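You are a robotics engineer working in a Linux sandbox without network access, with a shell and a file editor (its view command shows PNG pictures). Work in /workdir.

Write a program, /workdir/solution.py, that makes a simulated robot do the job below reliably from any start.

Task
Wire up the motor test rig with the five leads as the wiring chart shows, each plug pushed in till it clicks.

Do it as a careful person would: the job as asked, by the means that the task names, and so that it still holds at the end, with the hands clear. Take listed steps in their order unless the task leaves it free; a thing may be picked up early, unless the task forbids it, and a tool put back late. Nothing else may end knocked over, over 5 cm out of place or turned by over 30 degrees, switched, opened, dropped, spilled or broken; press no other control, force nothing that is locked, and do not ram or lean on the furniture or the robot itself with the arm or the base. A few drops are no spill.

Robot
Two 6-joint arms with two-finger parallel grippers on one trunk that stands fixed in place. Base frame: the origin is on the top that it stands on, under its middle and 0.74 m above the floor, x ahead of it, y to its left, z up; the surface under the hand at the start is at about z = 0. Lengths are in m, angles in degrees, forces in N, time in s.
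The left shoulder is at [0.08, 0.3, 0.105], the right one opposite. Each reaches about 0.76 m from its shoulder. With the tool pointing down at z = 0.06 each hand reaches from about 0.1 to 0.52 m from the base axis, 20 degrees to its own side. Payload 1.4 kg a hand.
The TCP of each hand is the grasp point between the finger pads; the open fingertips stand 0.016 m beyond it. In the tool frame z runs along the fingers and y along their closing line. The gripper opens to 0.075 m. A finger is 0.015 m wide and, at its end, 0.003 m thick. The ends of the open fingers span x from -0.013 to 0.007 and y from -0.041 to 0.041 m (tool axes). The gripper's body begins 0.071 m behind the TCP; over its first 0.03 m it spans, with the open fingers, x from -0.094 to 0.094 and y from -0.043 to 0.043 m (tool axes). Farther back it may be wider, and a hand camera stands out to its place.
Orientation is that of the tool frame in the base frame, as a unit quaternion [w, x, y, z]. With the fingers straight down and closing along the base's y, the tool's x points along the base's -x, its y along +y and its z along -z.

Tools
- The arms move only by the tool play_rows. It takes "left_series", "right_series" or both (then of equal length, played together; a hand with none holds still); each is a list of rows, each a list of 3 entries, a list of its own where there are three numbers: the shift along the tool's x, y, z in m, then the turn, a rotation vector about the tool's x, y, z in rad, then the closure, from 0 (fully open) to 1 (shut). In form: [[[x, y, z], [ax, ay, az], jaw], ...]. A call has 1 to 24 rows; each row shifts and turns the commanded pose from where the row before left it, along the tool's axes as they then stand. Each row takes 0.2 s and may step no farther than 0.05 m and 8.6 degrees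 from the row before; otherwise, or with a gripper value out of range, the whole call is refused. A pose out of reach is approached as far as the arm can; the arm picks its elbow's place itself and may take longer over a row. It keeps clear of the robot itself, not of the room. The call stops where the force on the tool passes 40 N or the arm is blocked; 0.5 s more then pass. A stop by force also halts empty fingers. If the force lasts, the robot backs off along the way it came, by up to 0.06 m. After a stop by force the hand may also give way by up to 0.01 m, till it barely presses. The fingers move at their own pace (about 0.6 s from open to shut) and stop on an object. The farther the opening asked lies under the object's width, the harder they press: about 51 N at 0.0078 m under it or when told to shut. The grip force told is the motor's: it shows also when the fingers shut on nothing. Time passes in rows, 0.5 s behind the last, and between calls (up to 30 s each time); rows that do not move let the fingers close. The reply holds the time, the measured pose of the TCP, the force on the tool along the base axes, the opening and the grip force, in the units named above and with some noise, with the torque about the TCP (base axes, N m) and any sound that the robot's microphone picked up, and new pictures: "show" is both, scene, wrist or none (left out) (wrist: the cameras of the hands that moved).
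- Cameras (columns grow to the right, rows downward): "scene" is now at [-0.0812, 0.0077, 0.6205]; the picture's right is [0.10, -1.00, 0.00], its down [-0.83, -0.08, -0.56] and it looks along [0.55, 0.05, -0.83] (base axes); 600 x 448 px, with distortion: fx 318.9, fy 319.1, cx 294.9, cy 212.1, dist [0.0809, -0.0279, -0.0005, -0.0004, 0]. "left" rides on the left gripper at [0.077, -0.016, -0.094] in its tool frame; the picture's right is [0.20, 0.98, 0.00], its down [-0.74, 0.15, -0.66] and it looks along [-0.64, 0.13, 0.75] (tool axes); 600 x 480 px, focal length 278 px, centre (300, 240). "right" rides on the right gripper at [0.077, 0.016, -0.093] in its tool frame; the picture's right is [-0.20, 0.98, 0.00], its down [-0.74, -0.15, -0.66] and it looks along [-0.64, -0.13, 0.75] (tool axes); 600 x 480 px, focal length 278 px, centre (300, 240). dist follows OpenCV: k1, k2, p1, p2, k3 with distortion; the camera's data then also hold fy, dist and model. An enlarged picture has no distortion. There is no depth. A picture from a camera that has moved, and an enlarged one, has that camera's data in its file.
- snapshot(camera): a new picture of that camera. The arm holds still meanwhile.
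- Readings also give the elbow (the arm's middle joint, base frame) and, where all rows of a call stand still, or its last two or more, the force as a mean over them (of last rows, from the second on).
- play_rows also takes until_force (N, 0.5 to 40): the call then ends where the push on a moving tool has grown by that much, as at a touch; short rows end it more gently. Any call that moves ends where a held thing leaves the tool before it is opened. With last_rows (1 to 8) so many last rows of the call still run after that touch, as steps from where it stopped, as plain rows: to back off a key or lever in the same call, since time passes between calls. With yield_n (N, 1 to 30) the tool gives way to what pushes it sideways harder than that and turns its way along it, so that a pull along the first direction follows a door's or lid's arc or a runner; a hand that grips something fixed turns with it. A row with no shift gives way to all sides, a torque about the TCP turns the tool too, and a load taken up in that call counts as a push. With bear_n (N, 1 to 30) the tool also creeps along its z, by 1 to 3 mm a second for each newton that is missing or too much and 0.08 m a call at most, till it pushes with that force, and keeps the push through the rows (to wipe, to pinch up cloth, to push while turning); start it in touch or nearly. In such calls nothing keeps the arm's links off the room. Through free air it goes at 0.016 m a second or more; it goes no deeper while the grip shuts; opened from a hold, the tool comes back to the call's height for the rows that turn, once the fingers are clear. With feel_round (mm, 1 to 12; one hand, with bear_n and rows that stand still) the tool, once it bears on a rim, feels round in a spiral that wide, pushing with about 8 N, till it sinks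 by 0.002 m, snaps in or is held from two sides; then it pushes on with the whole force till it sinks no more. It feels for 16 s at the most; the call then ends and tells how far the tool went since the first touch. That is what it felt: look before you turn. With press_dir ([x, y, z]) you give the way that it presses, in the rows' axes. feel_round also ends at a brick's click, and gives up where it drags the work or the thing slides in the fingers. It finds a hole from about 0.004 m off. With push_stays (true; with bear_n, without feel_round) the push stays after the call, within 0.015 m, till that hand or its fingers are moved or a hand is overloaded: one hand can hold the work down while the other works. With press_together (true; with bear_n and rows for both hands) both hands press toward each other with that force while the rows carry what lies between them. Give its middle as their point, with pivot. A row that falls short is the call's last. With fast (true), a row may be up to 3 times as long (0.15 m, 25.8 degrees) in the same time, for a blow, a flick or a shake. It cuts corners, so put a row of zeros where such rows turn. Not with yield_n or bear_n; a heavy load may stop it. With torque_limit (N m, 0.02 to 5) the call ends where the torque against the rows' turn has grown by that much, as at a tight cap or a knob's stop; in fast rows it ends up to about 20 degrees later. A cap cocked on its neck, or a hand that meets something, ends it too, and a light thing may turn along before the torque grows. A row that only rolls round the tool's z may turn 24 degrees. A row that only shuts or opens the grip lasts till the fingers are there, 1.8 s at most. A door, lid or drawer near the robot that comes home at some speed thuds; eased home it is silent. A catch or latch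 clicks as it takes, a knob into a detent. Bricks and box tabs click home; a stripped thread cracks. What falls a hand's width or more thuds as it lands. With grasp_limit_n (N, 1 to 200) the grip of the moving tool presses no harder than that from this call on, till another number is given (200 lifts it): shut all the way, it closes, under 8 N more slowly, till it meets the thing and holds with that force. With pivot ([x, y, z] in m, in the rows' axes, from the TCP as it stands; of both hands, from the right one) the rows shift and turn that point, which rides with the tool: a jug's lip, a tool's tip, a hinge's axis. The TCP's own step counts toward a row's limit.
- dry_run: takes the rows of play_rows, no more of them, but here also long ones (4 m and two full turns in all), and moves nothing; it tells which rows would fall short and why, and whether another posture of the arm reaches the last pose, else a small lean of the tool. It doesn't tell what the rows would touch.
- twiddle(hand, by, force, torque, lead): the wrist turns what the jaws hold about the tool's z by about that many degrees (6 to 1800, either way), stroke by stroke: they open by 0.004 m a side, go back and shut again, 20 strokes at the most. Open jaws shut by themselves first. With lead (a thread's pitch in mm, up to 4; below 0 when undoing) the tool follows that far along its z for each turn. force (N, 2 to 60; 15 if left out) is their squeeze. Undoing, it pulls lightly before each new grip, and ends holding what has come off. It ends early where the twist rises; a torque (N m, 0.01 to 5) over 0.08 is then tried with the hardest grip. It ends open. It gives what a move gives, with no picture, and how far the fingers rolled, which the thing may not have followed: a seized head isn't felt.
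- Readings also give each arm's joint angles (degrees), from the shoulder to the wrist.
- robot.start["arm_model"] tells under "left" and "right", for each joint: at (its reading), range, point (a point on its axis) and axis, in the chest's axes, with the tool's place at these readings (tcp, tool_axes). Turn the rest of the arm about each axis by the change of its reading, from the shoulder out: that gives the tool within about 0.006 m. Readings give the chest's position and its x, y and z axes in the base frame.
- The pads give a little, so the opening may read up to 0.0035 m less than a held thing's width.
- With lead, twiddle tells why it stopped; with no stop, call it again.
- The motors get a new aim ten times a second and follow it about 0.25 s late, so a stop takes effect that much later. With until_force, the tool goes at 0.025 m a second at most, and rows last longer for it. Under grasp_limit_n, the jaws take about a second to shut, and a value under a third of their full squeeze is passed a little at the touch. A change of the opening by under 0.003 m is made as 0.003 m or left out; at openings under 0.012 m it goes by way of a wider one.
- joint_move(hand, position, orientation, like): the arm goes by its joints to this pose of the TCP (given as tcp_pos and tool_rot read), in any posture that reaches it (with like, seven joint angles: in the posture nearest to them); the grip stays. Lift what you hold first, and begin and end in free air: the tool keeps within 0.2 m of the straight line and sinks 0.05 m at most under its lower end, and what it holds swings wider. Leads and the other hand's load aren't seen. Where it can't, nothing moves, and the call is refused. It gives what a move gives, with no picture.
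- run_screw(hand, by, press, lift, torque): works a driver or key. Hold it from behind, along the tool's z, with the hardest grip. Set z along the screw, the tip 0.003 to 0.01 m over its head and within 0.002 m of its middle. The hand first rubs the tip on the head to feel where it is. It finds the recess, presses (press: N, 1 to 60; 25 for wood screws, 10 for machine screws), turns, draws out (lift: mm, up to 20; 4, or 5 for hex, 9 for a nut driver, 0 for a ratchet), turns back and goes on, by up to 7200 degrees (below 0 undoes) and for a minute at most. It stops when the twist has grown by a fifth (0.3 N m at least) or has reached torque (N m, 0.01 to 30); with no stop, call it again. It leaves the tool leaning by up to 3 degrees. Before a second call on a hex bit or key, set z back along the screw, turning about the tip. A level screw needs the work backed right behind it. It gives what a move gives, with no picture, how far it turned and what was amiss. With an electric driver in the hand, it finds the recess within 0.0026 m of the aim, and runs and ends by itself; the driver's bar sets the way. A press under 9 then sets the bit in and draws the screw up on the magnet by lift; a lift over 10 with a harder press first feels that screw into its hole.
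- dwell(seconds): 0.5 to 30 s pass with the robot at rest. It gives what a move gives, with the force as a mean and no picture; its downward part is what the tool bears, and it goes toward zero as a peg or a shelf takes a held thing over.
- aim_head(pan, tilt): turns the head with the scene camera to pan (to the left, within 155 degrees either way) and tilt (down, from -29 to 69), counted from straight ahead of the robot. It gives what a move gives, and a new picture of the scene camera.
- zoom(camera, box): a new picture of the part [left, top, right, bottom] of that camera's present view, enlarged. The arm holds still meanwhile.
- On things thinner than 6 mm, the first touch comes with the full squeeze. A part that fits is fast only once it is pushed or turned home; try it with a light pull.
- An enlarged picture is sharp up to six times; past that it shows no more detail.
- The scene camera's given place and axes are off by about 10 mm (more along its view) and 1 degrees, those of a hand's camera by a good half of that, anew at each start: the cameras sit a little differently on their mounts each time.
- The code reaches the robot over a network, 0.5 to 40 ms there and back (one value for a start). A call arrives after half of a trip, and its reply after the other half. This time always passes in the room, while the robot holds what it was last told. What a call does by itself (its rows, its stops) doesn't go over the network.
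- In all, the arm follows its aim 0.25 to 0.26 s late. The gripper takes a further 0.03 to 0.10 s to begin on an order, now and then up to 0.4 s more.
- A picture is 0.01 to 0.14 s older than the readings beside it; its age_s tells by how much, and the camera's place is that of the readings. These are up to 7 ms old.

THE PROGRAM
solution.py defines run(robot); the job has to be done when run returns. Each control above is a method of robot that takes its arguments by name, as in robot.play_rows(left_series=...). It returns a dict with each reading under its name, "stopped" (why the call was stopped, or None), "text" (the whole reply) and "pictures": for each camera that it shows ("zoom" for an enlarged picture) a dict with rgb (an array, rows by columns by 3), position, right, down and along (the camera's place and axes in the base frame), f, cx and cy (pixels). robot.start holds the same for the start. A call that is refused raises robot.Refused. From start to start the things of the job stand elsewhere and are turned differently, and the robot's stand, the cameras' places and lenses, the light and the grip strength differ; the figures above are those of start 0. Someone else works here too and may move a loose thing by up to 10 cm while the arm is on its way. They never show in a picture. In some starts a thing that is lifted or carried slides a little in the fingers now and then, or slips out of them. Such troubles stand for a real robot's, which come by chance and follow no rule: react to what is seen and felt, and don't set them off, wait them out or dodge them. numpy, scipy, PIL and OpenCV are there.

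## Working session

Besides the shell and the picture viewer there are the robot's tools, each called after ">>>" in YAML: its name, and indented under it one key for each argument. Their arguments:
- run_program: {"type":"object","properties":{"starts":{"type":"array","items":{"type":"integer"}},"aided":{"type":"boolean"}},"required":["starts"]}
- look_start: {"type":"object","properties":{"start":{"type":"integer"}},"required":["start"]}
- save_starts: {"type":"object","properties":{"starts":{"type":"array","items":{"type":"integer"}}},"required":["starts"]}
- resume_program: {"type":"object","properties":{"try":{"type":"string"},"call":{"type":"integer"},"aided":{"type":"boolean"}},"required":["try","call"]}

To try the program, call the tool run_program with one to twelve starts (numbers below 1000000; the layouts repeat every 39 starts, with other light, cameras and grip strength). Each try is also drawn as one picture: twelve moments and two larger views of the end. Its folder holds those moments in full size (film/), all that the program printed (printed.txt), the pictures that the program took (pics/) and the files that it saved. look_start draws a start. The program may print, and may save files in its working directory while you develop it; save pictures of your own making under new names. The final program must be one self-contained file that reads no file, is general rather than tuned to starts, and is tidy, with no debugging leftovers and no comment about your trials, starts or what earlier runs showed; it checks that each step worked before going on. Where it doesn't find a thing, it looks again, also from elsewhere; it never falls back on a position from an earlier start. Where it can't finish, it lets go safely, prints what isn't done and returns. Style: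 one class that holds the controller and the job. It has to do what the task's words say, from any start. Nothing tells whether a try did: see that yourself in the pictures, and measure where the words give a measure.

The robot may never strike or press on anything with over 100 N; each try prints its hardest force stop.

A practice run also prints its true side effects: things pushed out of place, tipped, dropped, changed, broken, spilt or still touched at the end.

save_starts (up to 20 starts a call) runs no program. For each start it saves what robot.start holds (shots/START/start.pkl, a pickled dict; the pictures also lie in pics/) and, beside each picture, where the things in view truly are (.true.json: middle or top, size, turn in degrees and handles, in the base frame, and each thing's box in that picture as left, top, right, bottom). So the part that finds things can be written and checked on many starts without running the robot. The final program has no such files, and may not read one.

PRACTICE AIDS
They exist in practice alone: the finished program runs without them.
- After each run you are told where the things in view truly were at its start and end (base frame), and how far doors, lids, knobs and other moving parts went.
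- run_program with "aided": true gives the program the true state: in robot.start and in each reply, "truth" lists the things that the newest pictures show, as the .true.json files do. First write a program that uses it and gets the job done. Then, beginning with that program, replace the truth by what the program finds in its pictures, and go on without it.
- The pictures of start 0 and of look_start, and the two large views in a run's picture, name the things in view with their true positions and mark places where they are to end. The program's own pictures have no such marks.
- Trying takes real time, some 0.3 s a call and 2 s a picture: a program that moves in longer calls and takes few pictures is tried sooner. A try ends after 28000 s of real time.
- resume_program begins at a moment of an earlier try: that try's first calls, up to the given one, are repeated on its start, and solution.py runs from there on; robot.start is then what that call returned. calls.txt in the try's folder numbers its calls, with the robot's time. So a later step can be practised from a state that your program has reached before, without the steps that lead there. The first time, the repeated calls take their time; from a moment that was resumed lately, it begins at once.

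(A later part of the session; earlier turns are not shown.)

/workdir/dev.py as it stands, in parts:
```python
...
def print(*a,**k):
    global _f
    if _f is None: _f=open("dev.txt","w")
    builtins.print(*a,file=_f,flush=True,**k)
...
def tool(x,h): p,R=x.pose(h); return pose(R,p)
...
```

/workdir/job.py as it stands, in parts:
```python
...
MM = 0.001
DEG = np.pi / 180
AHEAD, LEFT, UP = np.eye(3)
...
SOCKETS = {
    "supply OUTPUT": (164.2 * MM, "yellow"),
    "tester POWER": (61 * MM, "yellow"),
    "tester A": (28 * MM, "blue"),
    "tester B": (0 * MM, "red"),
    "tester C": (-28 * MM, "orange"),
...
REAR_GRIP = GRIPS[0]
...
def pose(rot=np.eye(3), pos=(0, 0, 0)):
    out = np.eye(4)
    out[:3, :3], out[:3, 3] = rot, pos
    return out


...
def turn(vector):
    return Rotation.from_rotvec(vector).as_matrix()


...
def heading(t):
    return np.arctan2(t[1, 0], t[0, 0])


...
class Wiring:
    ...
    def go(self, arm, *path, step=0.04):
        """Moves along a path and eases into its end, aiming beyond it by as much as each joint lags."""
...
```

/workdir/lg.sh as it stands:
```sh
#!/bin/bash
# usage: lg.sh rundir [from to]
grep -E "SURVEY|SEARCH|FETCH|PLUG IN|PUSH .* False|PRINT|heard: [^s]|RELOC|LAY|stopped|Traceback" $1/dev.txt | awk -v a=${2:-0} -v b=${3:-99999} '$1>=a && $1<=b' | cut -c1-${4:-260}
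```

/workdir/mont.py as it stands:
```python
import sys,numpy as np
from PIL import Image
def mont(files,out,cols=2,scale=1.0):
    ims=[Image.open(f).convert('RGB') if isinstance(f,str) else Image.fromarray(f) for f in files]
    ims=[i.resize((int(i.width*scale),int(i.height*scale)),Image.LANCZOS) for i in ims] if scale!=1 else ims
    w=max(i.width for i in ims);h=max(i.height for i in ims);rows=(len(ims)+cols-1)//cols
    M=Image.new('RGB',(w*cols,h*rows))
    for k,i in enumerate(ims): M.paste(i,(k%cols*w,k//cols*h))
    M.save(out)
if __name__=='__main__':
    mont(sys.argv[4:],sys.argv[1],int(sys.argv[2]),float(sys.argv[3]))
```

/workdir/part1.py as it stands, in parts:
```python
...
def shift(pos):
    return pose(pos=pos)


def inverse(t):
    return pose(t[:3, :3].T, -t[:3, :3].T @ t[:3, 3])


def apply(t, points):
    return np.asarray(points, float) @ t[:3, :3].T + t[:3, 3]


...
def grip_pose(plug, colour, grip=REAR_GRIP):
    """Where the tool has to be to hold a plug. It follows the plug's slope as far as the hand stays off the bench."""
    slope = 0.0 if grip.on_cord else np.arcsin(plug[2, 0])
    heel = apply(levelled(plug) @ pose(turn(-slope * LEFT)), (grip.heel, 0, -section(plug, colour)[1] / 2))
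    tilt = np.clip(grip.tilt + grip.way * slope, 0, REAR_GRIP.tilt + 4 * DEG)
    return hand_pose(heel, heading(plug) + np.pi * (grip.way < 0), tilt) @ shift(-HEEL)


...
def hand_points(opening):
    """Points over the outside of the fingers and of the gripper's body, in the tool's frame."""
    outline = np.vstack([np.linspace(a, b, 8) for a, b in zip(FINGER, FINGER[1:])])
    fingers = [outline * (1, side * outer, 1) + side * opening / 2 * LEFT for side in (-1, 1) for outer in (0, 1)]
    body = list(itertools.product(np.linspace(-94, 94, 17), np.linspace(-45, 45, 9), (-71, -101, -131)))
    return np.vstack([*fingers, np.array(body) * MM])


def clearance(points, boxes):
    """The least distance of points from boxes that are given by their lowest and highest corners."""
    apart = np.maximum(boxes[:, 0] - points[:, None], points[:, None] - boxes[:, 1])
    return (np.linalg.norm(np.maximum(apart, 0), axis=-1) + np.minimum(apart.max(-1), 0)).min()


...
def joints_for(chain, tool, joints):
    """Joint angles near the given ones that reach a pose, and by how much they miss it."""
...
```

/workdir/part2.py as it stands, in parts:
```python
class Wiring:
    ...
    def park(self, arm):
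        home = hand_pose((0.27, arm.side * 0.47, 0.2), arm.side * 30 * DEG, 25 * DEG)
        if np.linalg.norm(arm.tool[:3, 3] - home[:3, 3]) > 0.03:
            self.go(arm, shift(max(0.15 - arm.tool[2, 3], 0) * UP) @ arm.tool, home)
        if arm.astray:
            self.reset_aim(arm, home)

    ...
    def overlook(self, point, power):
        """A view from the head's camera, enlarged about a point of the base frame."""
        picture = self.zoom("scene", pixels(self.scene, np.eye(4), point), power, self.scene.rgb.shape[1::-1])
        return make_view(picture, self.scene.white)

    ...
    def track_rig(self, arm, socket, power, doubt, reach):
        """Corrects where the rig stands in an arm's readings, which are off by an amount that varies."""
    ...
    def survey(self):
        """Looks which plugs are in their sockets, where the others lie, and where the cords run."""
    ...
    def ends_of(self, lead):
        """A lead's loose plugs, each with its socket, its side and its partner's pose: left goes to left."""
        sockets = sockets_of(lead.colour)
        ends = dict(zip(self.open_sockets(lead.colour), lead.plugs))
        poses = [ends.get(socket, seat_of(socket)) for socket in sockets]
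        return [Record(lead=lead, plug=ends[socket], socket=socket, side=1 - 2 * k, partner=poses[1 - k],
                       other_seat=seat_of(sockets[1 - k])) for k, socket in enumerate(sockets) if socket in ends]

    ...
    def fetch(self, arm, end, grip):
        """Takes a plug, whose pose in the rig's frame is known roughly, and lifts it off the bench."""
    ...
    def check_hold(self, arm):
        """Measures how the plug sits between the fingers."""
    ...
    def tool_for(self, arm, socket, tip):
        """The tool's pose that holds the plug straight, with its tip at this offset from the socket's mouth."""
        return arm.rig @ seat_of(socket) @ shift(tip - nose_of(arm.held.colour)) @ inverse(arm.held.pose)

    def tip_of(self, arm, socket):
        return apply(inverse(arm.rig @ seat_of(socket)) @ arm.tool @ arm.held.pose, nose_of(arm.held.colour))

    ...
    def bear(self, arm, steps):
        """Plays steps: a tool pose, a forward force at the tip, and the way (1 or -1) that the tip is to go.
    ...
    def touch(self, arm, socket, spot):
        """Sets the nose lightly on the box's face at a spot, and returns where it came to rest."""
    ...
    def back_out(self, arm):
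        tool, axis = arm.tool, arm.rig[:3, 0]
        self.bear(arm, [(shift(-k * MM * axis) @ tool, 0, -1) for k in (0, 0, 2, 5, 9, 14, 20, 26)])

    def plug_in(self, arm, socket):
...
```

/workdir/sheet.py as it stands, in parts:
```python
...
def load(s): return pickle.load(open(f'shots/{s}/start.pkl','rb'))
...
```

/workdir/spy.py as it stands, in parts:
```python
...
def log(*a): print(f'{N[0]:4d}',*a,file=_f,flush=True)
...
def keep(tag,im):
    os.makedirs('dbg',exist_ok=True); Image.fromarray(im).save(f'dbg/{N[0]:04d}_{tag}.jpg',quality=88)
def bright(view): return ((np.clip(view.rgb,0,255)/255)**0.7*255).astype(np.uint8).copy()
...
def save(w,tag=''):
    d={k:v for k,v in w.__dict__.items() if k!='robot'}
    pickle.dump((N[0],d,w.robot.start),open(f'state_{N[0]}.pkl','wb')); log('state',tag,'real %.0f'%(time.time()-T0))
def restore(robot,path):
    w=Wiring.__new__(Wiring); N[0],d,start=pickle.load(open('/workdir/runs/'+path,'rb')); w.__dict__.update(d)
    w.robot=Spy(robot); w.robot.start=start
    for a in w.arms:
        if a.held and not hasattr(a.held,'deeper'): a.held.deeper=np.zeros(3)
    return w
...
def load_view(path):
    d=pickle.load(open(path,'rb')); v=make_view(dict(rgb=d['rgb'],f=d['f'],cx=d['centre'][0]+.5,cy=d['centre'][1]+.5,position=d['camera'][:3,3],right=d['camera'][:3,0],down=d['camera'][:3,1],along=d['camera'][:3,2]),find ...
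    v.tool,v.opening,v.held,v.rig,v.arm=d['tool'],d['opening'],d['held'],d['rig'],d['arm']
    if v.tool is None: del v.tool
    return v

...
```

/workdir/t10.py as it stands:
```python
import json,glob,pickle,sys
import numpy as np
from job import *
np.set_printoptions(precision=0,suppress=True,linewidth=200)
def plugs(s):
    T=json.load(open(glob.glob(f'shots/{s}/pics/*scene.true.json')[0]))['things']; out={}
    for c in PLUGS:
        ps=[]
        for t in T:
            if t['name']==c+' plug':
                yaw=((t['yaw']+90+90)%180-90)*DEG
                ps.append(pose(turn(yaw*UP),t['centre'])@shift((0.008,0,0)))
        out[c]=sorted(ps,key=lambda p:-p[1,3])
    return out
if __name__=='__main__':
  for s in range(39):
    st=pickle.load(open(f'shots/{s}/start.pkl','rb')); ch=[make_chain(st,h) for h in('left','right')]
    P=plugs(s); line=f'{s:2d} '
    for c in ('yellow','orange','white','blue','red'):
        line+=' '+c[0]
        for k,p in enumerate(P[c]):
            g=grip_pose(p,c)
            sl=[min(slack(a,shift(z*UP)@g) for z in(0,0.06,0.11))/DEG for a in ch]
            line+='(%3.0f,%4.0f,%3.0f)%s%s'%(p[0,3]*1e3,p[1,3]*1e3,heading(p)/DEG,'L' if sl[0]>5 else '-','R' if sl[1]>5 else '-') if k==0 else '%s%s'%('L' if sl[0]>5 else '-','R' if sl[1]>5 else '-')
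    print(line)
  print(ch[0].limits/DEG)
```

View /workdir/m.png

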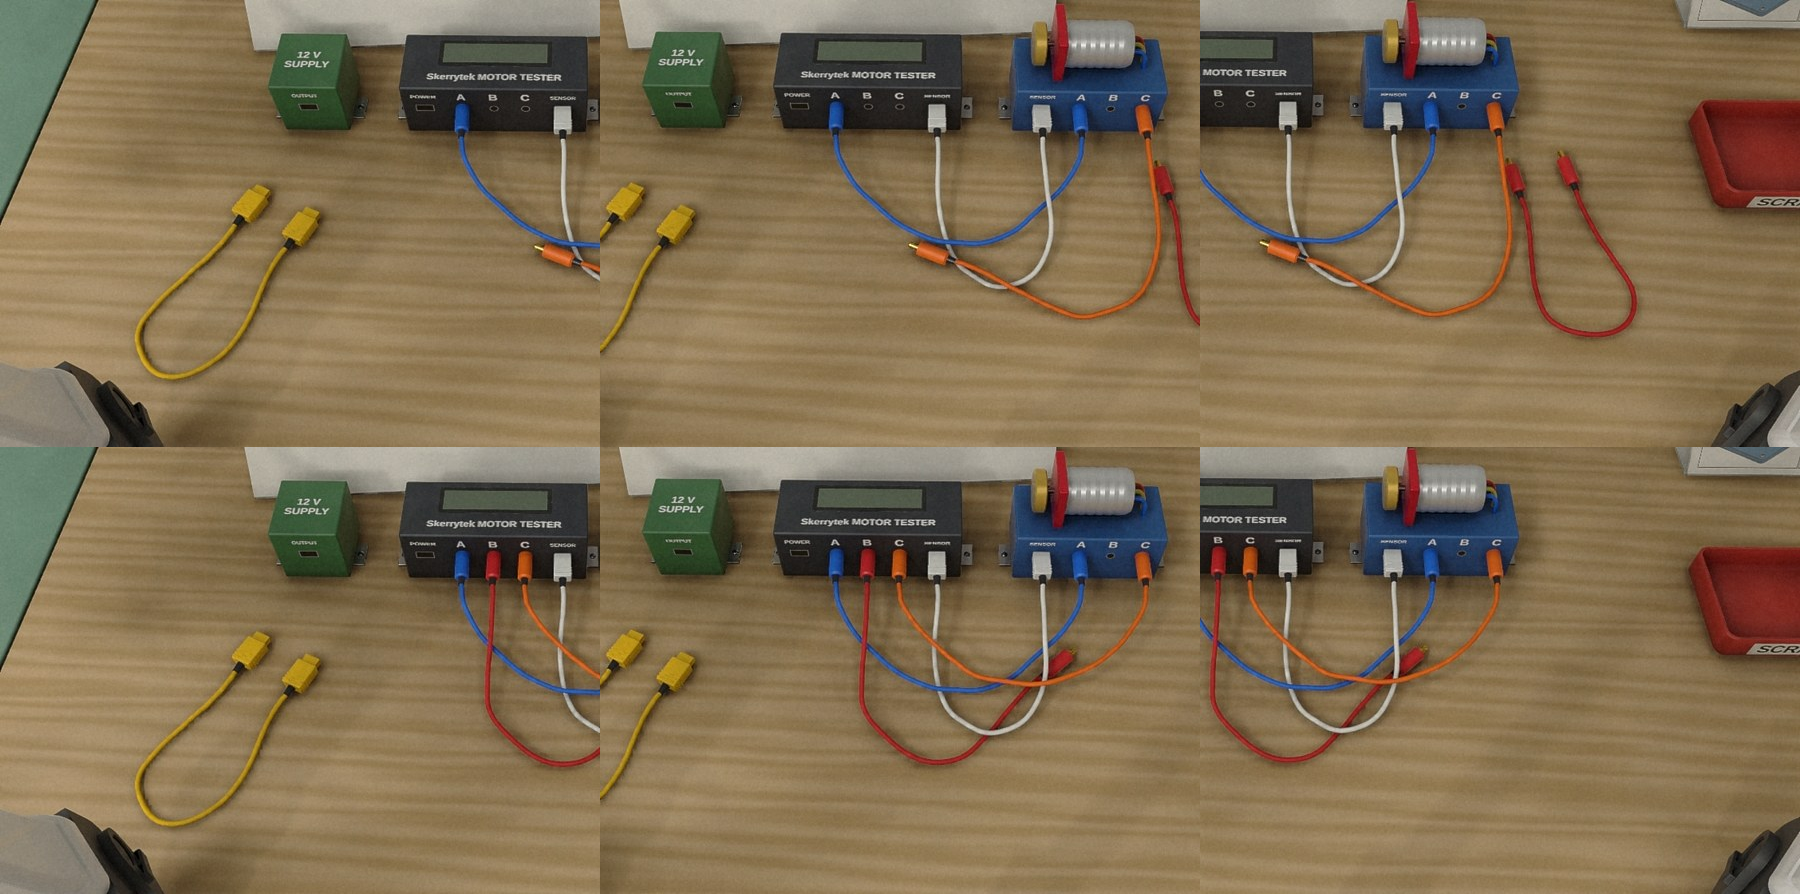

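```bash
cd /workdir && ls runs/038_start0/state_* | tr '\n' ' '; cat > solution.py <<'E'
import sys; sys.path.insert(0,'/workdir')
from spy import *
def flip(w,arm,socket,over):
    y=SOCKETS[over][0]; here=inverse(arm.rig)@arm.tool@arm.held.pose
    for yy,z in ((here[1,3],0.13),(y,0.15),((y+SOCKETS[socket][0])/2,0.13)):
        w.go(arm,arm.rig@shift((-0.07,yy,z))@inverse(arm.held.pose))
        v=w.overlook(apply(w.rig,(-0.1,-0.1,0.03)),2.2); keep('flip',bright(v))
    v=w.overlook(apply(w.rig,(-0.1,-0.1,0.03)),2.2); keep('flip',bright(v))
def run(robot):
    w=restore(robot,'038_start0/state_179.pkl')
    L,R=w.arms
    w.survey()
    lead=[l for l in w.leads if l.colour=='red'][0]
    e=w.ends_of(lead)[0]; w.fetch(R,e,REAR_GRIP); w.plug_in(R,'motor B'); w.park(R); w.survey()
    e=w.ends_of(lead)[0]; w.fetch(R,e,REAR_GRIP); w.check_hold(R); flip(w,R,'tester B','motor B'); w.plug_in(R,'tester B'); w.park(R); w.survey()
    lead=[l for l in w.leads if l.colour=='orange'][0]
    e=w.ends_of(lead)[1]; w.fetch(L,e,REAR_GRIP); w.plug_in(L,'tester C'); w.park(L); w.survey()
    e=w.ends_of(lead)[0]; w.fetch(R,e,REAR_GRIP); w.check_hold(R); flip(w,R,'motor C','tester C'); w.plug_in(R,'motor C'); w.park(R); w.survey()
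E
```

```text
runs/038_start0/state_111.pkl runs/038_start0/state_124.pkl runs/038_start0/state_145.pkl runs/038_start0/state_160.pkl runs/038_start0/state_179.pkl runs/038_start0/state_198.pkl runs/038_start0/state_211.pkl runs/038_start0/state_230.pkl runs/038_start0/state_249.pkl runs/038_start0/state_26.pkl runs/038_start0/state_270.pkl runs/038_start0/state_289.pkl runs/038_start0/state_308.pkl runs/038_start0/state_327.pkl runs/038_start0/state_346.pkl runs/038_start0/state_365.pkl runs/038_start0/state_384.pkl runs/038_start0/state_403.pkl runs/038_start0/state_422.pkl runs/038_start0/state_441.pkl runs/038_start0/state_460.pkl runs/038_start0/state_47.pkl runs/038_start0/state_479.pkl runs/038_start0/state_498.pkl runs/038_start0/state_517.pkl runs/038_start0/state_536.pkl runs/038_start0/state_555.pkl runs/038_start0/state_574.pkl runs/038_start0/state_593.pkl runs/038_start0/state_60.pkl runs/038_start0/state_612.pkl runs/038_start0/state_631.pkl runs/038_start0/state_650.pkl runs/038_start0/state_669.pkl runs/038_start0/state_688.pkl runs/038_start0/state_707.pkl runs/038_start0/state_726.pkl runs/038_start0/state_745.pkl runs/038_start0/state_764.pkl runs/038_start0/state_783.pkl runs/038_start0/state_79.pkl runs/038_start0/state_802.pkl runs/038_start0/state_821.pkl runs/038_start0/state_840.pkl runs/038_start0/state_92.pkl 
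```

>>> resume_program:
  try: "038_start0"
  call: 179
  aided: true

```text
start 0: the program ran to its end; ended at 341 s after 147 calls; force stops 0; side effects: none; picture: runs/039_start0/film.png
truly, at the start (base frame, m): yellow lead middle [0.213, 0.294, 0.003]; yellow plug middle [0.311, 0.276, 0.006], turned -115.0 degrees; yellow plug middle [0.288, 0.229, 0.006], turned -115.0 degrees; orange lead middle [0.239, 0.114, 0.003]; orange plug middle [0.341, 0.141, 0.006], turned -83.0 degrees; orange plug middle [0.328, 0.093, 0.006], turned -87.0 degrees; white lead middle [0.252, 0.032, 0.003]; white plug middle [0.35, 0.04, 0.005], turned -101.0 degrees; white plug middle [0.344, -0.008, 0.005], turned -98.0 degrees; blue lead middle [0.233, -0.132, 0.003]; blue plug middle [0.314, -0.073, 0.006], turned -68.0 degrees; blue plug middle [0.333, -0.121, 0.006], turned -68.0 degrees; red lead middle [0.248, -0.228, 0.003]; red plug middle [0.339, -0.187, 0.006], turned -80.0 degrees; red plug middle [0.347, -0.238, 0.006], turned -80.0 degrees; scrap tray middle [0.357, -0.42, 0.015], turned -90.0 degrees
truly, at the end (base frame, m): yellow lead middle [0.213, 0.294, 0.003]; yellow plug middle [0.311, 0.276, 0.006], turned -115.0 degrees; yellow plug middle [0.288, 0.229, 0.006], turned -115.0 degrees; orange lead middle [0.311, -0.062, 0.031]; orange plug middle [0.384, -0.172, 0.036], turned -90.0 degrees; orange plug middle [0.384, 0.043, 0.036], turned -90.0 degrees; white lead middle [0.29, -0.038, 0.017]; white plug middle [0.384, 0.01, 0.036], turned -90.0 degrees; white plug middle [0.384, -0.082, 0.036], turned -90.0 degrees; blue lead middle [0.303, -0.009, 0.024]; blue plug middle [0.384, 0.099, 0.036], turned -89.0 degrees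; blue plug middle [0.384, -0.116, 0.036], turned -91.0 degrees; red lead middle [0.313, -0.039, 0.035]; red plug middle [0.384, -0.144, 0.036], turned -90.0 degrees; red plug middle [0.384, 0.071, 0.036], turned -90.0 degrees; wheel nut middle [0.347, -0.6, 0.094], turned -90.0 degrees
```

```bash
cd /workdir && ./lg.sh runs/039_start0 0 999 200; D=runs/039_start0/dbg; ls $D | grep -E "flip|top" | tr '\n' ' '; python3 mont.py m.png 4 0.75 $D/*flip.jpg; python3 mont.py m2.png 2 1 $(ls $D/*top.jpg | tail -4)
```

```text
 182 SURVEY seated 4 o(-70,66,-14°)0.0(-116,18,-16°)0.0 r(-44,-256,10°)0.0(-36,-307,10°)0.0 y(-74,202,-26°)0.0(-96,155,-25°)0.0
 182 FETCH right red (-44,-256,10°) grip -24 1 30
 190 PLUG IN right motor B
 220 SURVEY seated 5 o(-70,67,-14°)0.0(-116,18,-16°)0.0 r(-37,-310,-20°)0.0 y(-74,202,-26°)0.0(-96,155,-25°)0.0
 220 FETCH right red (-37,-310,-20°) grip -24 1 30
 236 PLUG IN right tester B
 258 SURVEY seated 6 o(-70,67,-14°)0.0(-116,18,-16°)0.0 y(-74,202,-26°)0.0(-96,155,-25°)0.0
 258 FETCH left orange (-116,18,-16°) grip -24 1 30
 266 PLUG IN left tester C
 288 SURVEY seated 7 o(-68,75,35°)0.0 y(-74,202,-25°)0.0(-96,155,-25°)0.0
 288 FETCH right orange (-68,75,35°) grip -24 1 30
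 304 PLUG IN right motor C
 326 SURVEY seated 8 y(-74,202,-26°)0.0(-96,155,-26°)0.0
0182_top.jpg 0220_top.jpg 0231_flip.jpg 0233_flip.jpg 0235_flip.jpg 0236_flip.jpg 0258_top.jpg 0288_top.jpg 0299_flip.jpg 0301_flip.jpg 0303_flip.jpg 0304_flip.jpg 0326_top.jpg 
```

View /workdir/m.png

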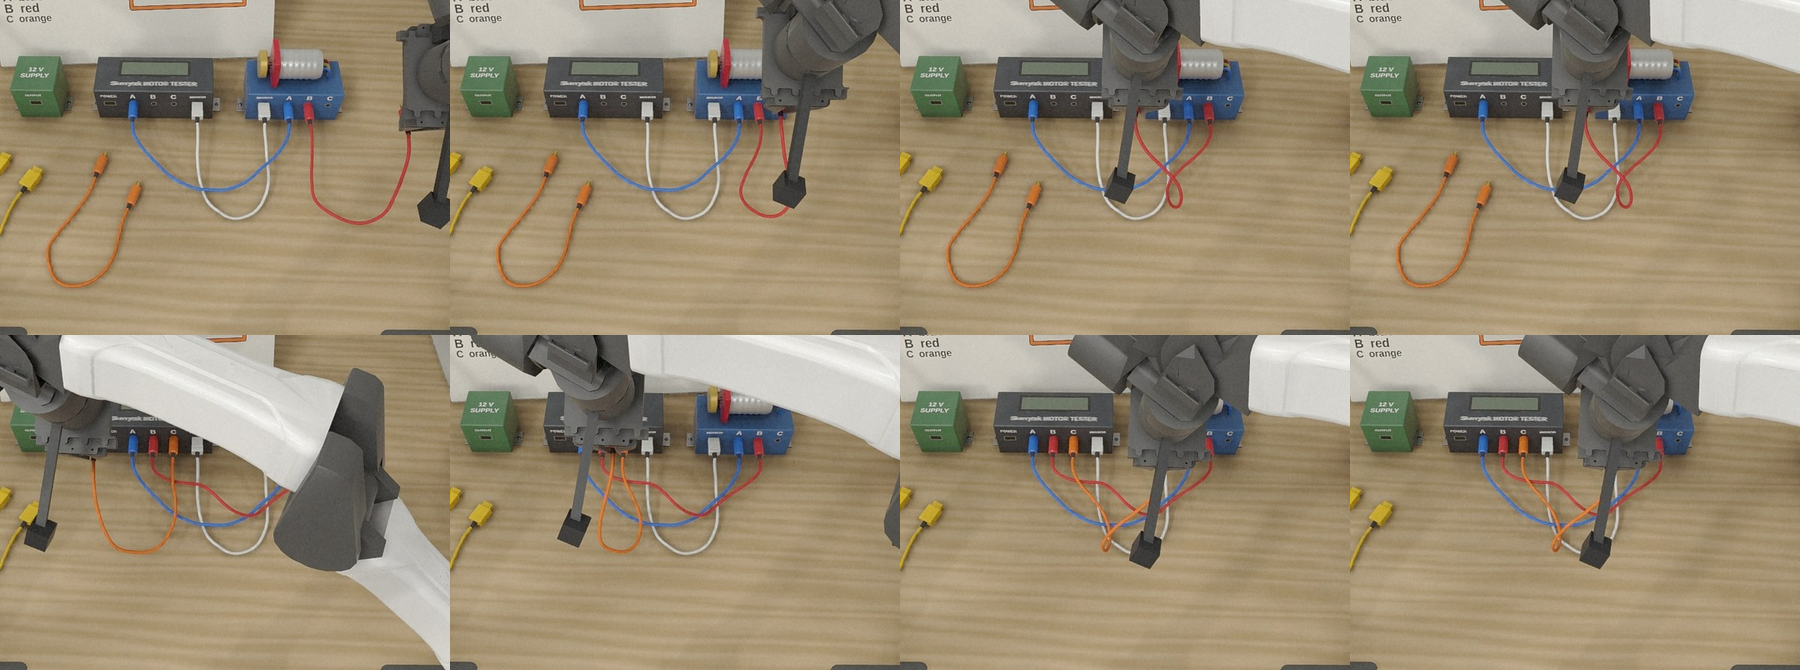

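View /workdir/m2.png

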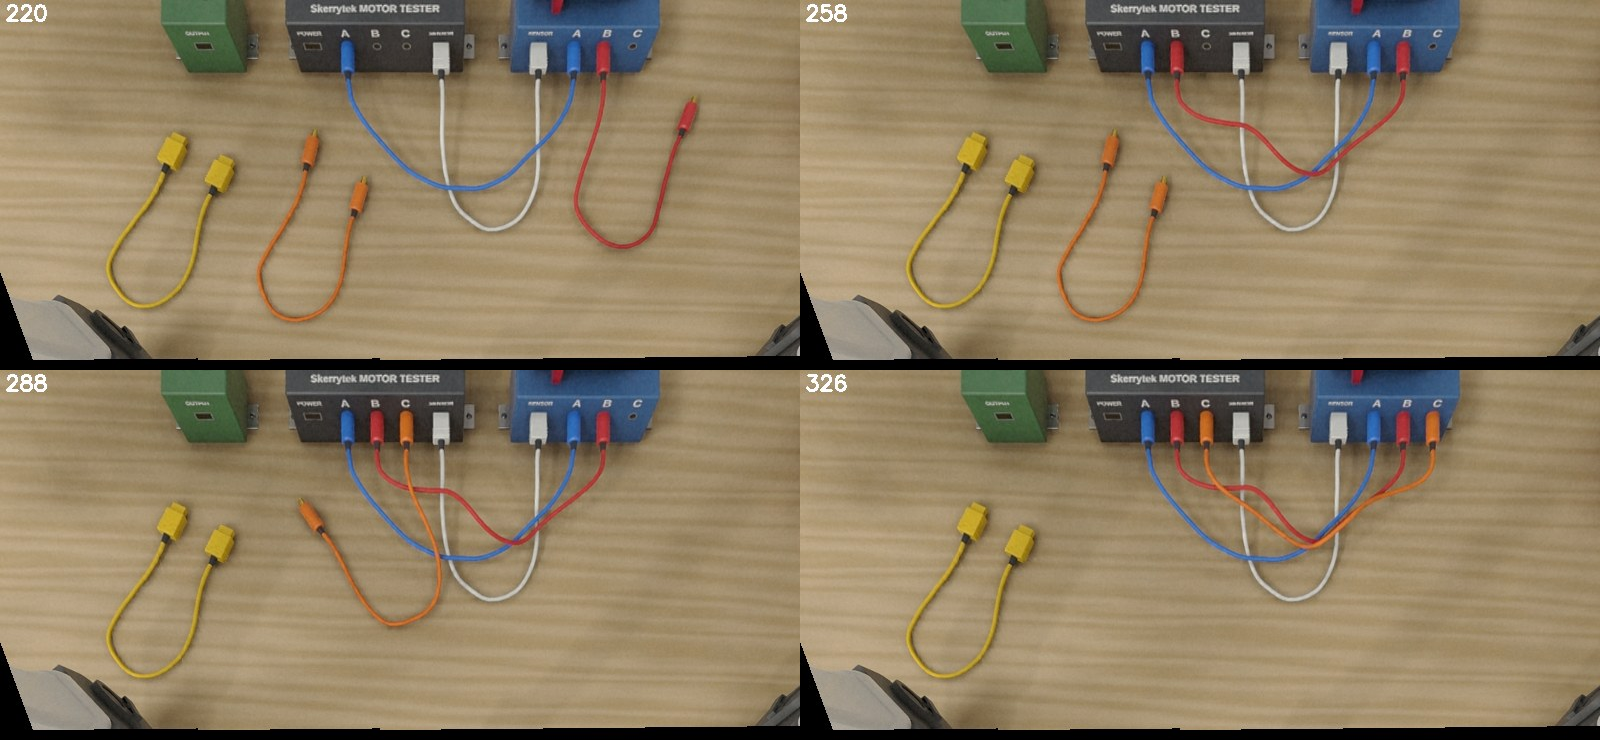

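```bash
cd /workdir; ./lg.sh runs/038_start2 392 600 200 | grep -v SEARCH | tail -32; grep -n "force on" runs/038_start2/dev.txt | head -3 | cut -c1-300; python3 - <<'E'
from spy import *
ims=[]
for p in ('038_start28/views/0105','038_start28/views/0116','038_start28/views/0487'):
    v=load_view('runs/'+p+'.pkl'); ims.append(bright(v))
Image.fromarray(np.hstack(ims)).save('m.png')
E
```

```text
 392 SURVEY seated 4 w(-22,-39,21°)1.0 o(-35,-94,-14°)0.0 r(103,-315,-34°)0.0(75,-358,-33°)0.0 y(-78,203,-28°)0.0(-102,157,-28°)0.0
 395 FETCH right orange (-36,-94,-14°) grip -24 1 30
 403 PLUG IN right motor C
 443 SURVEY seated 5 w(-22,-39,21°)1.0 r(103,-315,-34°)0.0(75,-358,-33°)0.0 y(-78,203,-28°)0.0(-102,157,-28°)0.0
 444 RELOCATE yellow tester POWER 
 449 FETCH left yellow (-102,157,-28°) grip -24 1 15
 457 LAY left [-128.4  160.    17.3][180.  15. 180.]
 464 SURVEY seated 5 w(-22,-39,21°)1.0 r(103,-315,-34°)0.0(75,-358,-33°)0.0 y(-78,204,-14°)0.0(-112,149,-11°)0.0
 465 RELOCATE yellow tester POWER 
 470 FETCH left yellow (-112,149,-11°) grip -24 1 15
 478 LAY left [-128.4  150.    17.3][180.  15. 180.]
 485 SURVEY seated 5 w(-22,-39,21°)1.0 r(103,-315,-34°)0.0(75,-358,-33°)0.0 y(-78,204,-11°)0.0(-114,140,-14°)0.0
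 486 RELOCATE yellow tester POWER 
 491 FETCH left yellow (-114,140,-14°) grip -24 1 15
 499 LAY left [-140.4  140.    17.3][180.  15. 180.]
 506 SURVEY seated 5 w(-22,-39,21°)1.0 r(103,-315,-34°)0.0(75,-358,-33°)0.0 y(-78,204,-8°)0.0(-122,128,-19°)0.0
 507 RELOCATE yellow supply OUTPUT 
 512 FETCH left yellow (-78,204,-8°) grip -24 1 15
 520 LAY left [-104.4  200.    17.3][180.  15. 180.]
 527 SURVEY seated 5 w(-22,-39,21°)1.0 r(103,-315,-34°)0.0(75,-358,-33°)0.0 y(-96,185,-11°)0.0(-120,125,-22°)0.0
 528 RELOCATE yellow supply OUTPUT 
 533 FETCH left yellow (-96,185,-11°) grip -24 1 15
 541 LAY left [-116.4  180.    17.3][180.  15. 180.]
 542    # ['stopped in row 8 (left hand): the force on the tool passed its limit at 40 N (the readings are from after the stop); the commanded pose is now the measured one']
 542 PRINT the left arm was stopped: stopped in row 8 (left hand): the force on the tool passed its limit at 40 N (the readings are from after the stop); the commanded pose is now the measured one
 545 LAY left [-120.9  180.    17.4][180.  30. 180.]
 546    # ['stopped in row 11 (left hand): the force on the tool passed its limit at 40 N (the readings are from after the stop); the commanded pose is now the measured one']
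459: 542    # ['stopped in row 8 (left hand): the force on the tool passed its limit at 40 N (the readings are from after the stop); the commanded pose is now the measured one']
460: 542 PRINT the left arm was stopped: stopped in row 8 (left hand): the force on the tool passed its limit at 40 N (the readings are from after the stop); the commanded pose is now the measured one
462: 546    # ['stopped in row 11 (left hand): the force on the tool passed its limit at 40 N (the readings are from after the stop); the commanded pose is now the measured one']
```

View /workdir/m.png

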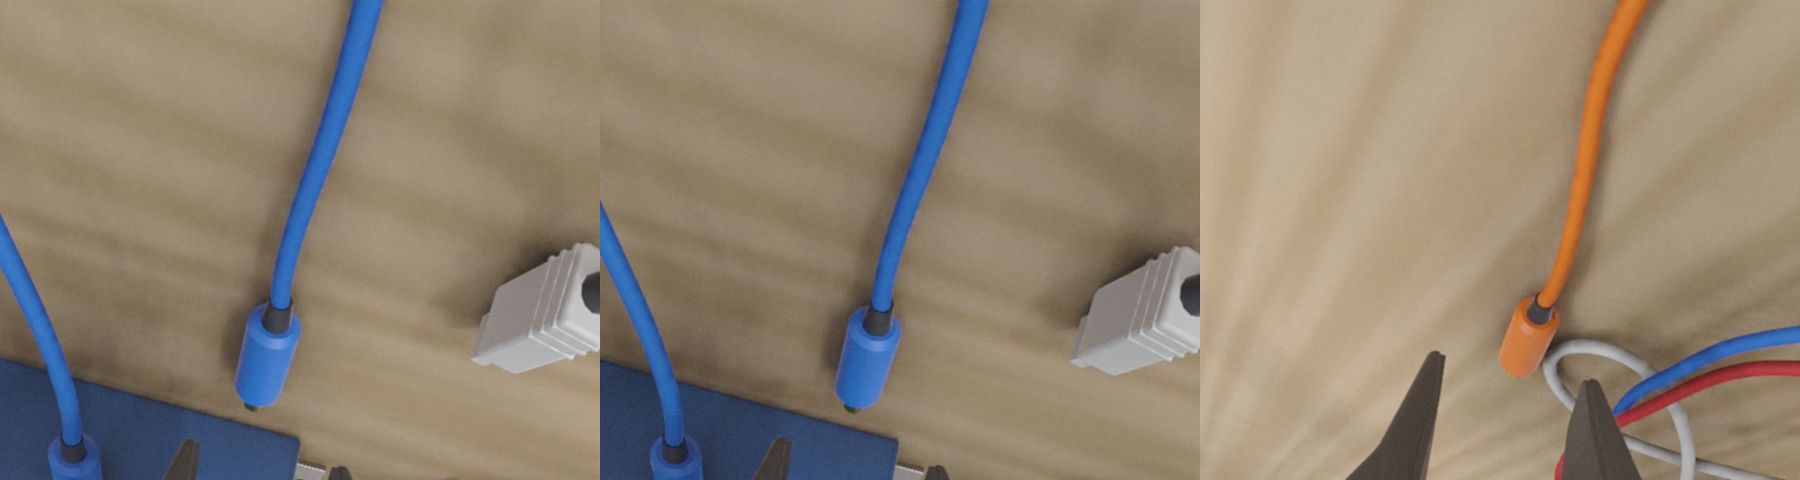

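```bash
cd /workdir && awk '$1>=533' runs/038_start2/dev.txt | cut -c1-170; tail -8 runs/038_start2/calls.txt | cut -c1-200; ls runs/038_start2/film
```

```text
 533 FETCH left yellow (-96,185,-11°) grip -24 1 15
 534   go left [270.8 241.2  66.1] miss [-0.1 -1.3 -1.8 -0.1  0.8 -0.5] F [0.1 0.3 0.7] w 30.0
 535    sight off [ 5.2 12.1 18.   2.7  1.8 -0.1]
 536   go left [276.4 253.4  39. ] miss [ 0.6  1.6  0.  -0.3  0.2 -0.1] F [ 0.1 -0.8  1.1] w 30.0
 537     plug yellow 0.99 [296.1 251.5  13.3][ 0.6 -3.3 -9.1] in grip [-1.5 -0.5 -9.4][  1.  -14.9  -0.2]
 538   go left [274.3 254.9  23.8] miss [-0.4  0.9 -0.4  0.4  0.3  0.1] F [-0.6  0.7  2.5] w 30.0
 539     plug yellow 0.99 [294.6 250.4  13.5][ 1.  -3.5 -9.2] in grip [-3.  -2.1  6.4][  0.7 -15.4  -0.3]
 541   go left [274.6 256.9  78.3] miss [ 2.  -0.2  3.9 -0.1 -0.7 -0. ] F [ 0.4  0.3 -1.2] w 17.0
 541 LAY left [-116.4  180.    17.3][180.  15. 180.]
 542    # ['stopped in row 8 (left hand): the force on the tool passed its limit at 40 N (the readings are from after the stop); the commanded pose is now the measured on
 542 PRINT the left arm was stopped: stopped in row 8 (left hand): the force on the tool passed its limit at 40 N (the readings are from after the stop); the commanded po
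 545 LAY left [-120.9  180.    17.4][180.  30. 180.]
 546    # ['stopped in row 11 (left hand): the force on the tool passed its limit at 40 N (the readings are from after the stop); the commanded pose is now the measured o
539 552.0 s zoom
540 553.8 s play_rows
541 555.7 s play_rows
542 557.7 s play_rows
543 557.8 s dry_run
544 557.9 s dry_run
545 557.9 s dry_run
546 560.5 s play_rows
00_0s.png
01_23s.png
02_58s.png
03_82s.png
04_105s.png
05_134s.png
06_181s.png
07_226s.png
08_285s.png
09_353s.png
10_465s.png
11_560s.png
```

```bash
cd /workdir && cat > t12.py <<'E'
import re,sys,glob,numpy as np
from job import *
np.set_printoptions(precision=0,suppress=True,linewidth=200)
nums=lambda s:[float(x) for x in re.findall(r'-?\d+\.?\d*',s)]
for d in sys.argv[1:]:
    cur=None; out={'left':[],'right':[]}; first={}
    for l in open(d+'/dev.txt'):
        if 'scene rig' in l: n=nums(l)[1:]; rig=pose(turn(n[5]*DEG*UP),(n[0]*MM,n[1]*MM,0))
        if '  rig [' in l and len(first)<2: first['left' if not first else 'right']=nums(l)[1:7]
        if ' FETCH ' in l:
            w=l.split(); n=nums(w[4]); cur=(w[2],w[3],n,int(w[0])); so=None
        if 'sight off' in l: so=nums(l)[1:4]
        if '  plug ' in l and cur:
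            n=nums(l)[1:]
            if n[0]>0.6:
                e=apply(rig,np.array([*cur[2][:2],5.5])*MM)*1e3
                out[cur[0]].append([cur[3],*cur[2],*(np.array(n[1:4])-e),n[6]-cur[2][2]-heading(rig)/DEG,*so])
            cur=None
    print(d,rig[:3,3]*1e3,first)
    for a in out:
        A=np.array(out[a]); _,i=np.unique(np.round(A[:,1:3]/40),axis=0,return_index=True)
        for r in A[np.sort(i)][:8]: print('  ',a[0],r[0],r[1:4],'off scene',r[4:8],'sight off',r[8:])
E
python3 t12.py runs/038_start{0,2,24,28}
```

```text
runs/038_start0 [372.  65.   0.] {'left': [385.9, 67.8, -5.0, -1.2, 0.7, -1.3], 'right': [399.2, 63.4, 4.2, 1.0, -1.3, -5.4]}
   l 33.0 [-55.  22.   3.] off scene [15.  7. -3. -1.] sight off [-1.  2.  2.]
   l 150.0 [-36. -30.  28.] off scene [14.  6. -4. -1.] sight off [-0.  1.  2.]
   r 52.0 [ -51. -189.   22.] off scene [20.  3. -1. -6.] sight off [ 8.  1. -0.]
   r 84.0 [ -49. -122.   19.] off scene [19.  5.  1. -6.] sight off [-13.  -2.   0.]
   r 116.0 [-39. -80.  -7.] off scene [21.  5.  2. -6.] sight off [ 5. -1.  3.]
   r 186.0 [ -44. -256.   10.] off scene [19.  3. -2. -6.] sight off [ 3. -3.  2.]
   r 203.0 [ -69. -291.  -10.] off scene [21.  4. -1. -4.] sight off [ 9. -8.  3.]
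   r 237.0 [-126. -156.   35.] off scene [20.  2.  1. -6.] sight off [-13. -12.   2.]
runs/038_start2 [368.  78.   0.] {'left': [397.9, 51.9, 15.6, -3.2, -5.1, 1.1], 'right': [389.1, 71.2, 2.1, 1.8, -0.1, -2.8]}
   l 33.0 [-89. -17. -12.] off scene [ 13. -29.  11.   1.] sight off [-11.  -4.   4.]
   l 92.0 [-101.  -68.  -12.] off scene [ 11. -31.  11.   1.] sight off [-14.  -7.   2.]
   l 326.0 [-62.  47. -29.] off scene [ 20. -22.  14.   1.] sight off [-5. -4.  5.]
   l 343.0 [-29.  99.  38.] off scene [ 23. -25.   5.   2.] sight off [-1. -8. -1.]
   l 449.0 [-102.  157.  -28.] off scene [ 26. -12.   8.   1.] sight off [ 4. 10. 16.]
   l 512.0 [-78. 204.  -8.] off scene [26. -8.  8.  1.] sight off [ 6. 14. 17.]
   r 50.0 [ -56. -177.  -29.] off scene [18. -5.  0. -3.] sight off [7. 0. 4.]
   r 151.0 [-71. -74.  -6.] off scene [16. -3.  1. -4.] sight off [-12.  -0.  -2.]
   r 274.0 [-54. -24.  36.] off scene [15. -7.  1. -3.] sight off [-19.   0.  -1.]
   r 377.0 [-21. -88.  -9.] off scene [16. -4.  1. -3.] sight off [-13.   5.   1.]
runs/038_start24 [395.  75.   0.] {'left': [398.1, 67.4, 6.2, -0.9, -3.8, 2.1], 'right': [389.4, 76.6, 2.5, -1.7, -2.8, 4.6]}
   l 31.0 [-27. -56.   0.] off scene [ -7. -15.   5.   3.] sight off [-9. -5.  1.]
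   l 267.0 [-42.  70. -21.] off scene [-5. -7.  5.  4.] sight off [2. 2. 4.]
   l 284.0 [-61.  56.  19.] off scene [ -4. -12.   5.   3.] sight off [ 2. -1.  6.]
   l 390.0 [-90. 159.  -2.] off scene [-6. -6.  4.  3.] sight off [ 3.  6. 11.]
   l 433.0 [ -34. -116.  -49.] off scene [ -7. -12.   7.   4.] sight off [-23.  -8.  -2.]
   l 585.0 [-25. 161. -10.] off scene [-6. -6.  3. -0.] sight off [-7. -4.  0.]
   l 626.0 [-68.  75. -34.] off scene [-6. -7.  4.  3.] sight off [-10.  -1.   1.]
   r 63.0 [ -27. -108.    0.] off scene [-5. -2.  2.  4.] sight off [-6. -3. -1.]
   r 95.0 [-128. -174.  -11.] off scene [-4. -1.  3.  5.] sight off [-9.  9.  4.]
   r 127.0 [-101.  -87.   53.] off scene [-0. -1.  2.  3.] sight off [ 3. 11.  9.]
   r 176.0 [ -85. -244.  -15.] off scene [-3. -2.  1.  5.] sight off [-24.   2. -10.]
   r 453.0 [  -9. -103.  -18.] off scene [-6.  3.  5.  4.] sight off [-16.   3.  -4.]
   r 520.0 [ -99. -295.  -23.] off scene [-2.  2.  3.  5.] sight off [-9. 10.  3.]
runs/038_start28 [399.  72.   0.] {'left': [390.6, 70.0, -3.6, 4.0, -1.2, -6.2], 'right': [386.9, 69.8, -4.0, 0.2, 0.6, 0.9]}
   l 33.0 [-56.   5.  -8.] off scene [-6. -0. -1. -5.] sight off [ 2. -0.  5.]
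   l 416.0 [-129.   15.  -19.] off scene [-5.  1. -1. -4.] sight off [ 3. -7.  4.]
   l 845.0 [-98. 158. -26.] off scene [-11.  -4.  -2.  -7.] sight off [-21.  -6.  -7.]
   r 52.0 [ -90. -211.  -31.] off scene [-13.  -1.  -4.   0.] sight off [-4.  1.  0.]
   r 86.0 [ -25. -162.  -11.] off scene [-13.  -1.  -5.   1.] sight off [-6.  0. -0.]
   r 176.0 [-72. -93. -27.] off scene [-13.  -3.  -4.  -0.] sight off [-11.   3.  -1.]
   r 208.0 [-86. -52.  84.] off scene [-10.  -5.  -1.   2.] sight off [-8. -1.  4.]
   r 274.0 [-118. -251.  -30.] off scene [-13.  -1.  -4.   1.] sight off [-12.   3.   6.]
   r 291.0 [-144. -296.  -30.] off scene [-13.  -1.  -4.  -0.] sight off [-13.   4.   7.]
   r 325.0 [ -66. -142.   28.] off scene [-12.  -2.  -4.   2.] sight off [-7.  1.  0.]
   r 346.0 [-106. -133.   29.] off scene [-11.  -3.  -4.   1.] sight off [-5.  0.  0.]
```

```bash
cd /workdir && awk '$1>=398 && $1<=414' runs/038_start24/dev.txt | grep -E "tip|TOUCH|#|PUSH|plug " | cut -c1-170; for d in runs/038_start* runs/039_start0; do grep -E "PUSH" $d/dev.txt | cut -c1-70; done | awk '{print $3,$4,$5,$7,$8,$9,$10}' | sort | tr '\n' ';'; cat > t13.py <<'E'
from t10 import *
res=[]
for s in range(39):
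    T=json.load(open(glob.glob(f'shots/{s}/pics/*scene.true.json')[0]))['things']
    for f in ('left','right'): T+=json.load(open(glob.glob(f'shots/{s}/pics/*{f}.true.json')[0]))['things']
    P=plugs(s); seen=set()
    for t in T:
        if 'plug' in t['name'] or 'lead' in t['name'] or t['name'] in seen: continue
        seen.add(t['name'])
        c=np.array(t['centre']); sz=np.array(t['size']); F=pose(turn(t['yaw']*DEG*UP),c)
        d=min(clearance(apply(inverse(F)@grip_pose(p,k),hand_points(0.03)),np.array([[-sz/2,sz/2]])) for k in P for p in P[k])
        res.append((round(d*1e3),s,t['name'],c*1e3,sz*1e3,t['yaw']))
for r in sorted(res,key=lambda r:r[0])[:8]: print(r)
print({r[2] for r in res})
E
python3 t13.py
```

```text
 399     plug yellow 0.97 [300.6 226.2  65. ][-0.6 -2.8 -2.1] in grip [ 0.3 -1.   0.2][-0.4 -1.3 -2. ]
 401    tip supply OUTPUT [-49.85, -4.42, 7.58] [-1.   0.2 -1.1] F [-0.6 -0.3  0.1]
 403    tip supply OUTPUT [-17.58, 1.52, 1.52] [-0.4 -0.   0.5] F [-2.6 -0.6 -0.8]
 404     plug yellow 0.97 [366.3 236.2  40.2][-0.7 -3.8  3.8] in grip [-0.3 -1.1  0.3][-0.4 -1.2 -1.8]
 406    tip supply OUTPUT [-5.47, 0.0, 1.83] [ 0.2 -0.2  0.2] F [-2.2 -0.2 -0.1]
 408    tip supply OUTPUT [-0.66, 0.01, 0.88] [0.3 0.1 0.3] F [-5.   1.1  0.3]
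 408   TOUCH [0.0, 0.0, 0.5] [-0.05, 0.11, 0.65] deeper 0.7
 410    tip supply OUTPUT [0.78, 0.28, 0.8] [ 0.2 -0.2  0.6] F [-9.2 -0.7 -4.2]
 412    tip supply OUTPUT [1.09, -0.4, 1.03] [0.  0.1 0.7] F [-15.    0.1  -3.4]
 413    # ['stopped in row 4 (left hand): the arm was blocked; the commanded pose is now the measured one']
motor A True [-16.7 -2. -3.2] ;motor A True [-17.3 1.5 -1.5] ;motor A True [-17.6 0.7 -3.5] ;motor A True [-17.7 -0.1 -1.7] ;motor B True [-15. 1.8 -4.1] ;motor B True [-15.5 1.4 -3.7] ;motor B True [-15.6 -0.9 -4.2] ;motor B True [-17.2 -1.3 -1.5] ;motor C True [-14.9 -0.3 -4.2] ;motor C True [-15.3 0.7 -4.1] ;motor C True [-17.7 -0.8 -3.2] ;motor SENSOR True [-16.3 -1.2 -4.7] ;motor SENSOR True [-17.9 -1. -3. ];motor SENSOR True [-18. -0.2 -2.8] ;motor SENSOR True [-19.3 0.6 -2.7] ;supply OUTPUT True [ 1.1 -1.1 -0.8];tester A True [-16.9 0. -4.6] ;tester A True [-17.4 -2.2 -1.9] ;tester A True [-17.4 -2.7 -1.6] ;tester A True [-18.7 -0.2 -2.2] ;tester B True [-18.3 -2.2 -1.1] ;tester B True [-18.3 0.6 0.9] ;tester C True [-16. 0.4 -2.6] ;tester C True [-17. -1.1 -2.8] ;tester C True [-17.4 1.2 -2.9] ;tester C True [-18.7 -1.8 -1.5] ;tester POWER True [-18.1 0.6 -3.2] ;tester SENSOR True [-17.4 1. -2.9] ;tester SENSOR True [-18.5 1.2 -2. ];tester SENSOR True [-18.7 -2.3 -2.9] ;(2, 23, 'scrap tray', array([ 357., -520.,   15.]), array([120., 100.,  30.]), -90.0)
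(4, 1, 'scrap tray', array([ 357., -470.,   15.]), array([120., 100.,  30.]), -90.0)
(8, 37, 'scrap tray', array([ 357., -420.,   15.]), array([120., 100.,  30.]), -90.0)
(19, 14, 'scrap tray', array([ 357., -420.,   15.]), array([120., 100.,  30.]), -90.0)
(29, 3, 'scrap tray', array([ 357., -520.,   15.]), array([120., 100.,  30.]), -90.0)
(29, 33, 'scrap tray', array([ 357., -420.,   15.]), array([120., 100.,  30.]), -90.0)
(35, 32, 'scrap tray', array([ 357., -320.,   15.]), array([120., 100.,  30.]), -90.0)
(40, 18, 'scrap tray', array([ 307., -420.,   15.]), array([120., 100.,  30.]), -90.0)
{'scrap tray'}
```

```bash
cd /workdir && cat > solution.py <<'E'
import sys; sys.path.insert(0,'/workdir')
from spy import *
def run(robot):
    w=restore(robot,'038_start24/state_398.pkl')
    arm=w.arms[0]; socket='supply OUTPUT'
    w.check_hold(arm)
    w.go(arm, shift(0.01 * UP) @ arm.tool, w.tool_for(arm, socket, np.array([-0.05, 0, 0.035])), w.tool_for(arm, socket, np.array([-0.042, 0, 0.015])))
    w.track_rig(arm, socket, 1.3, (15, 3), 0.04)
    spot=np.array([0,0,-9*MM])
    for give,seq in ((5.6,(10,15,21,21)),(5.2,(10,15,21,21)),(9,(10,15,21,22,15,10)),(9,(10,15,21,23,23,23,15,10)),(9,(10,15,21,23,24,25,26,15,10)),(9,(10,15,20,24,24.5,25,25.5,26,26.5,27,15,10)),(5.2,(10,15,21,25,25,25))):
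        w.touch(arm,socket,spot); job.ELBOW_GIVE=give*DEG
        tool=w.tool_for(arm,socket,spot+MM*AHEAD)
        w.bear(arm,[(tool,f,1) for f in (4,8,10,10)])
        try:
            w.bear(arm,[(tool,f,1) for f in seq]); r='ok'
        except Setback as e: r=str(e)[25:75]
        log('EXP',give,seq,r,'F',arm.force,'err',(joints_for(arm.chain,arm.aim,arm.joints)[0]-arm.joints)/DEG,'tip',w.tip_of(arm,socket)*1e3)
        w.back_out(arm)
E
```

```text
(no output)
```

>>> resume_program:
  try: "038_start24"
  call: 398
  aided: true

```text
start 24: the program ran to its end; ended at 498 s after 73 calls; force stops 0; side effects: rig yellow lead a is still touched; picture: runs/040_start24/film.png
truly, at the start (base frame, m): yellow lead middle [0.196, 0.209, 0.003]; yellow plug middle [0.293, 0.23, 0.006], turned -93.0 degrees; yellow plug middle [0.291, 0.178, 0.006], turned -93.0 degrees; orange lead middle [0.27, 0.149, 0.003]; orange plug middle [0.36, 0.193, 0.006], turned -110.0 degrees; orange plug middle [0.342, 0.145, 0.006], turned -110.0 degrees; white lead middle [0.259, -0.006, 0.003]; white plug middle [0.356, 0.015, 0.005], turned -90.0 degrees; white plug middle [0.356, -0.037, 0.005], turned -90.0 degrees; blue lead middle [0.165, -0.057, 0.003]; blue plug middle [0.265, -0.05, 0.006], turned -101.0 degrees; blue plug middle [0.255, -0.101, 0.006], turned -101.0 degrees; red lead middle [0.197, -0.17, 0.003]; red plug middle [0.297, -0.17, 0.006], turned -105.0 degrees; red plug middle [0.284, -0.22, 0.006], turned -105.0 degrees; scrap tray middle [0.357, -0.42, 0.015], turned -90.0 degrees
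truly, at the end (base frame, m): yellow lead middle [0.248, 0.229, 0.008]; yellow plug middle [0.358, 0.241, 0.029], turned -89.0 degrees; yellow plug middle [0.316, 0.152, 0.006], turned -120.0 degrees; orange lead middle [0.287, 0.002, 0.017]; orange plug middle [0.384, 0.044, 0.036], turned -93.0 degrees; orange plug middle [0.352, -0.039, 0.006], turned -138.0 degrees; white lead middle [0.29, -0.03, 0.017]; white plug middle [0.384, 0.01, 0.035], turned -90.0 degrees; white plug middle [0.384, -0.082, 0.036], turned -90.0 degrees; blue lead middle [0.304, -0.009, 0.021]; blue plug middle [0.384, 0.099, 0.036], turned -90.0 degrees; blue plug middle [0.384, -0.116, 0.036], turned -90.0 degrees; red lead middle [0.203, -0.148, 0.003]; red plug middle [0.309, -0.122, 0.006], turned -92.0 degrees; red plug middle [0.285, -0.22, 0.006], turned -113.0 degrees; wheel nut middle [0.347, -0.6, 0.094], turned -90.0 degrees
```

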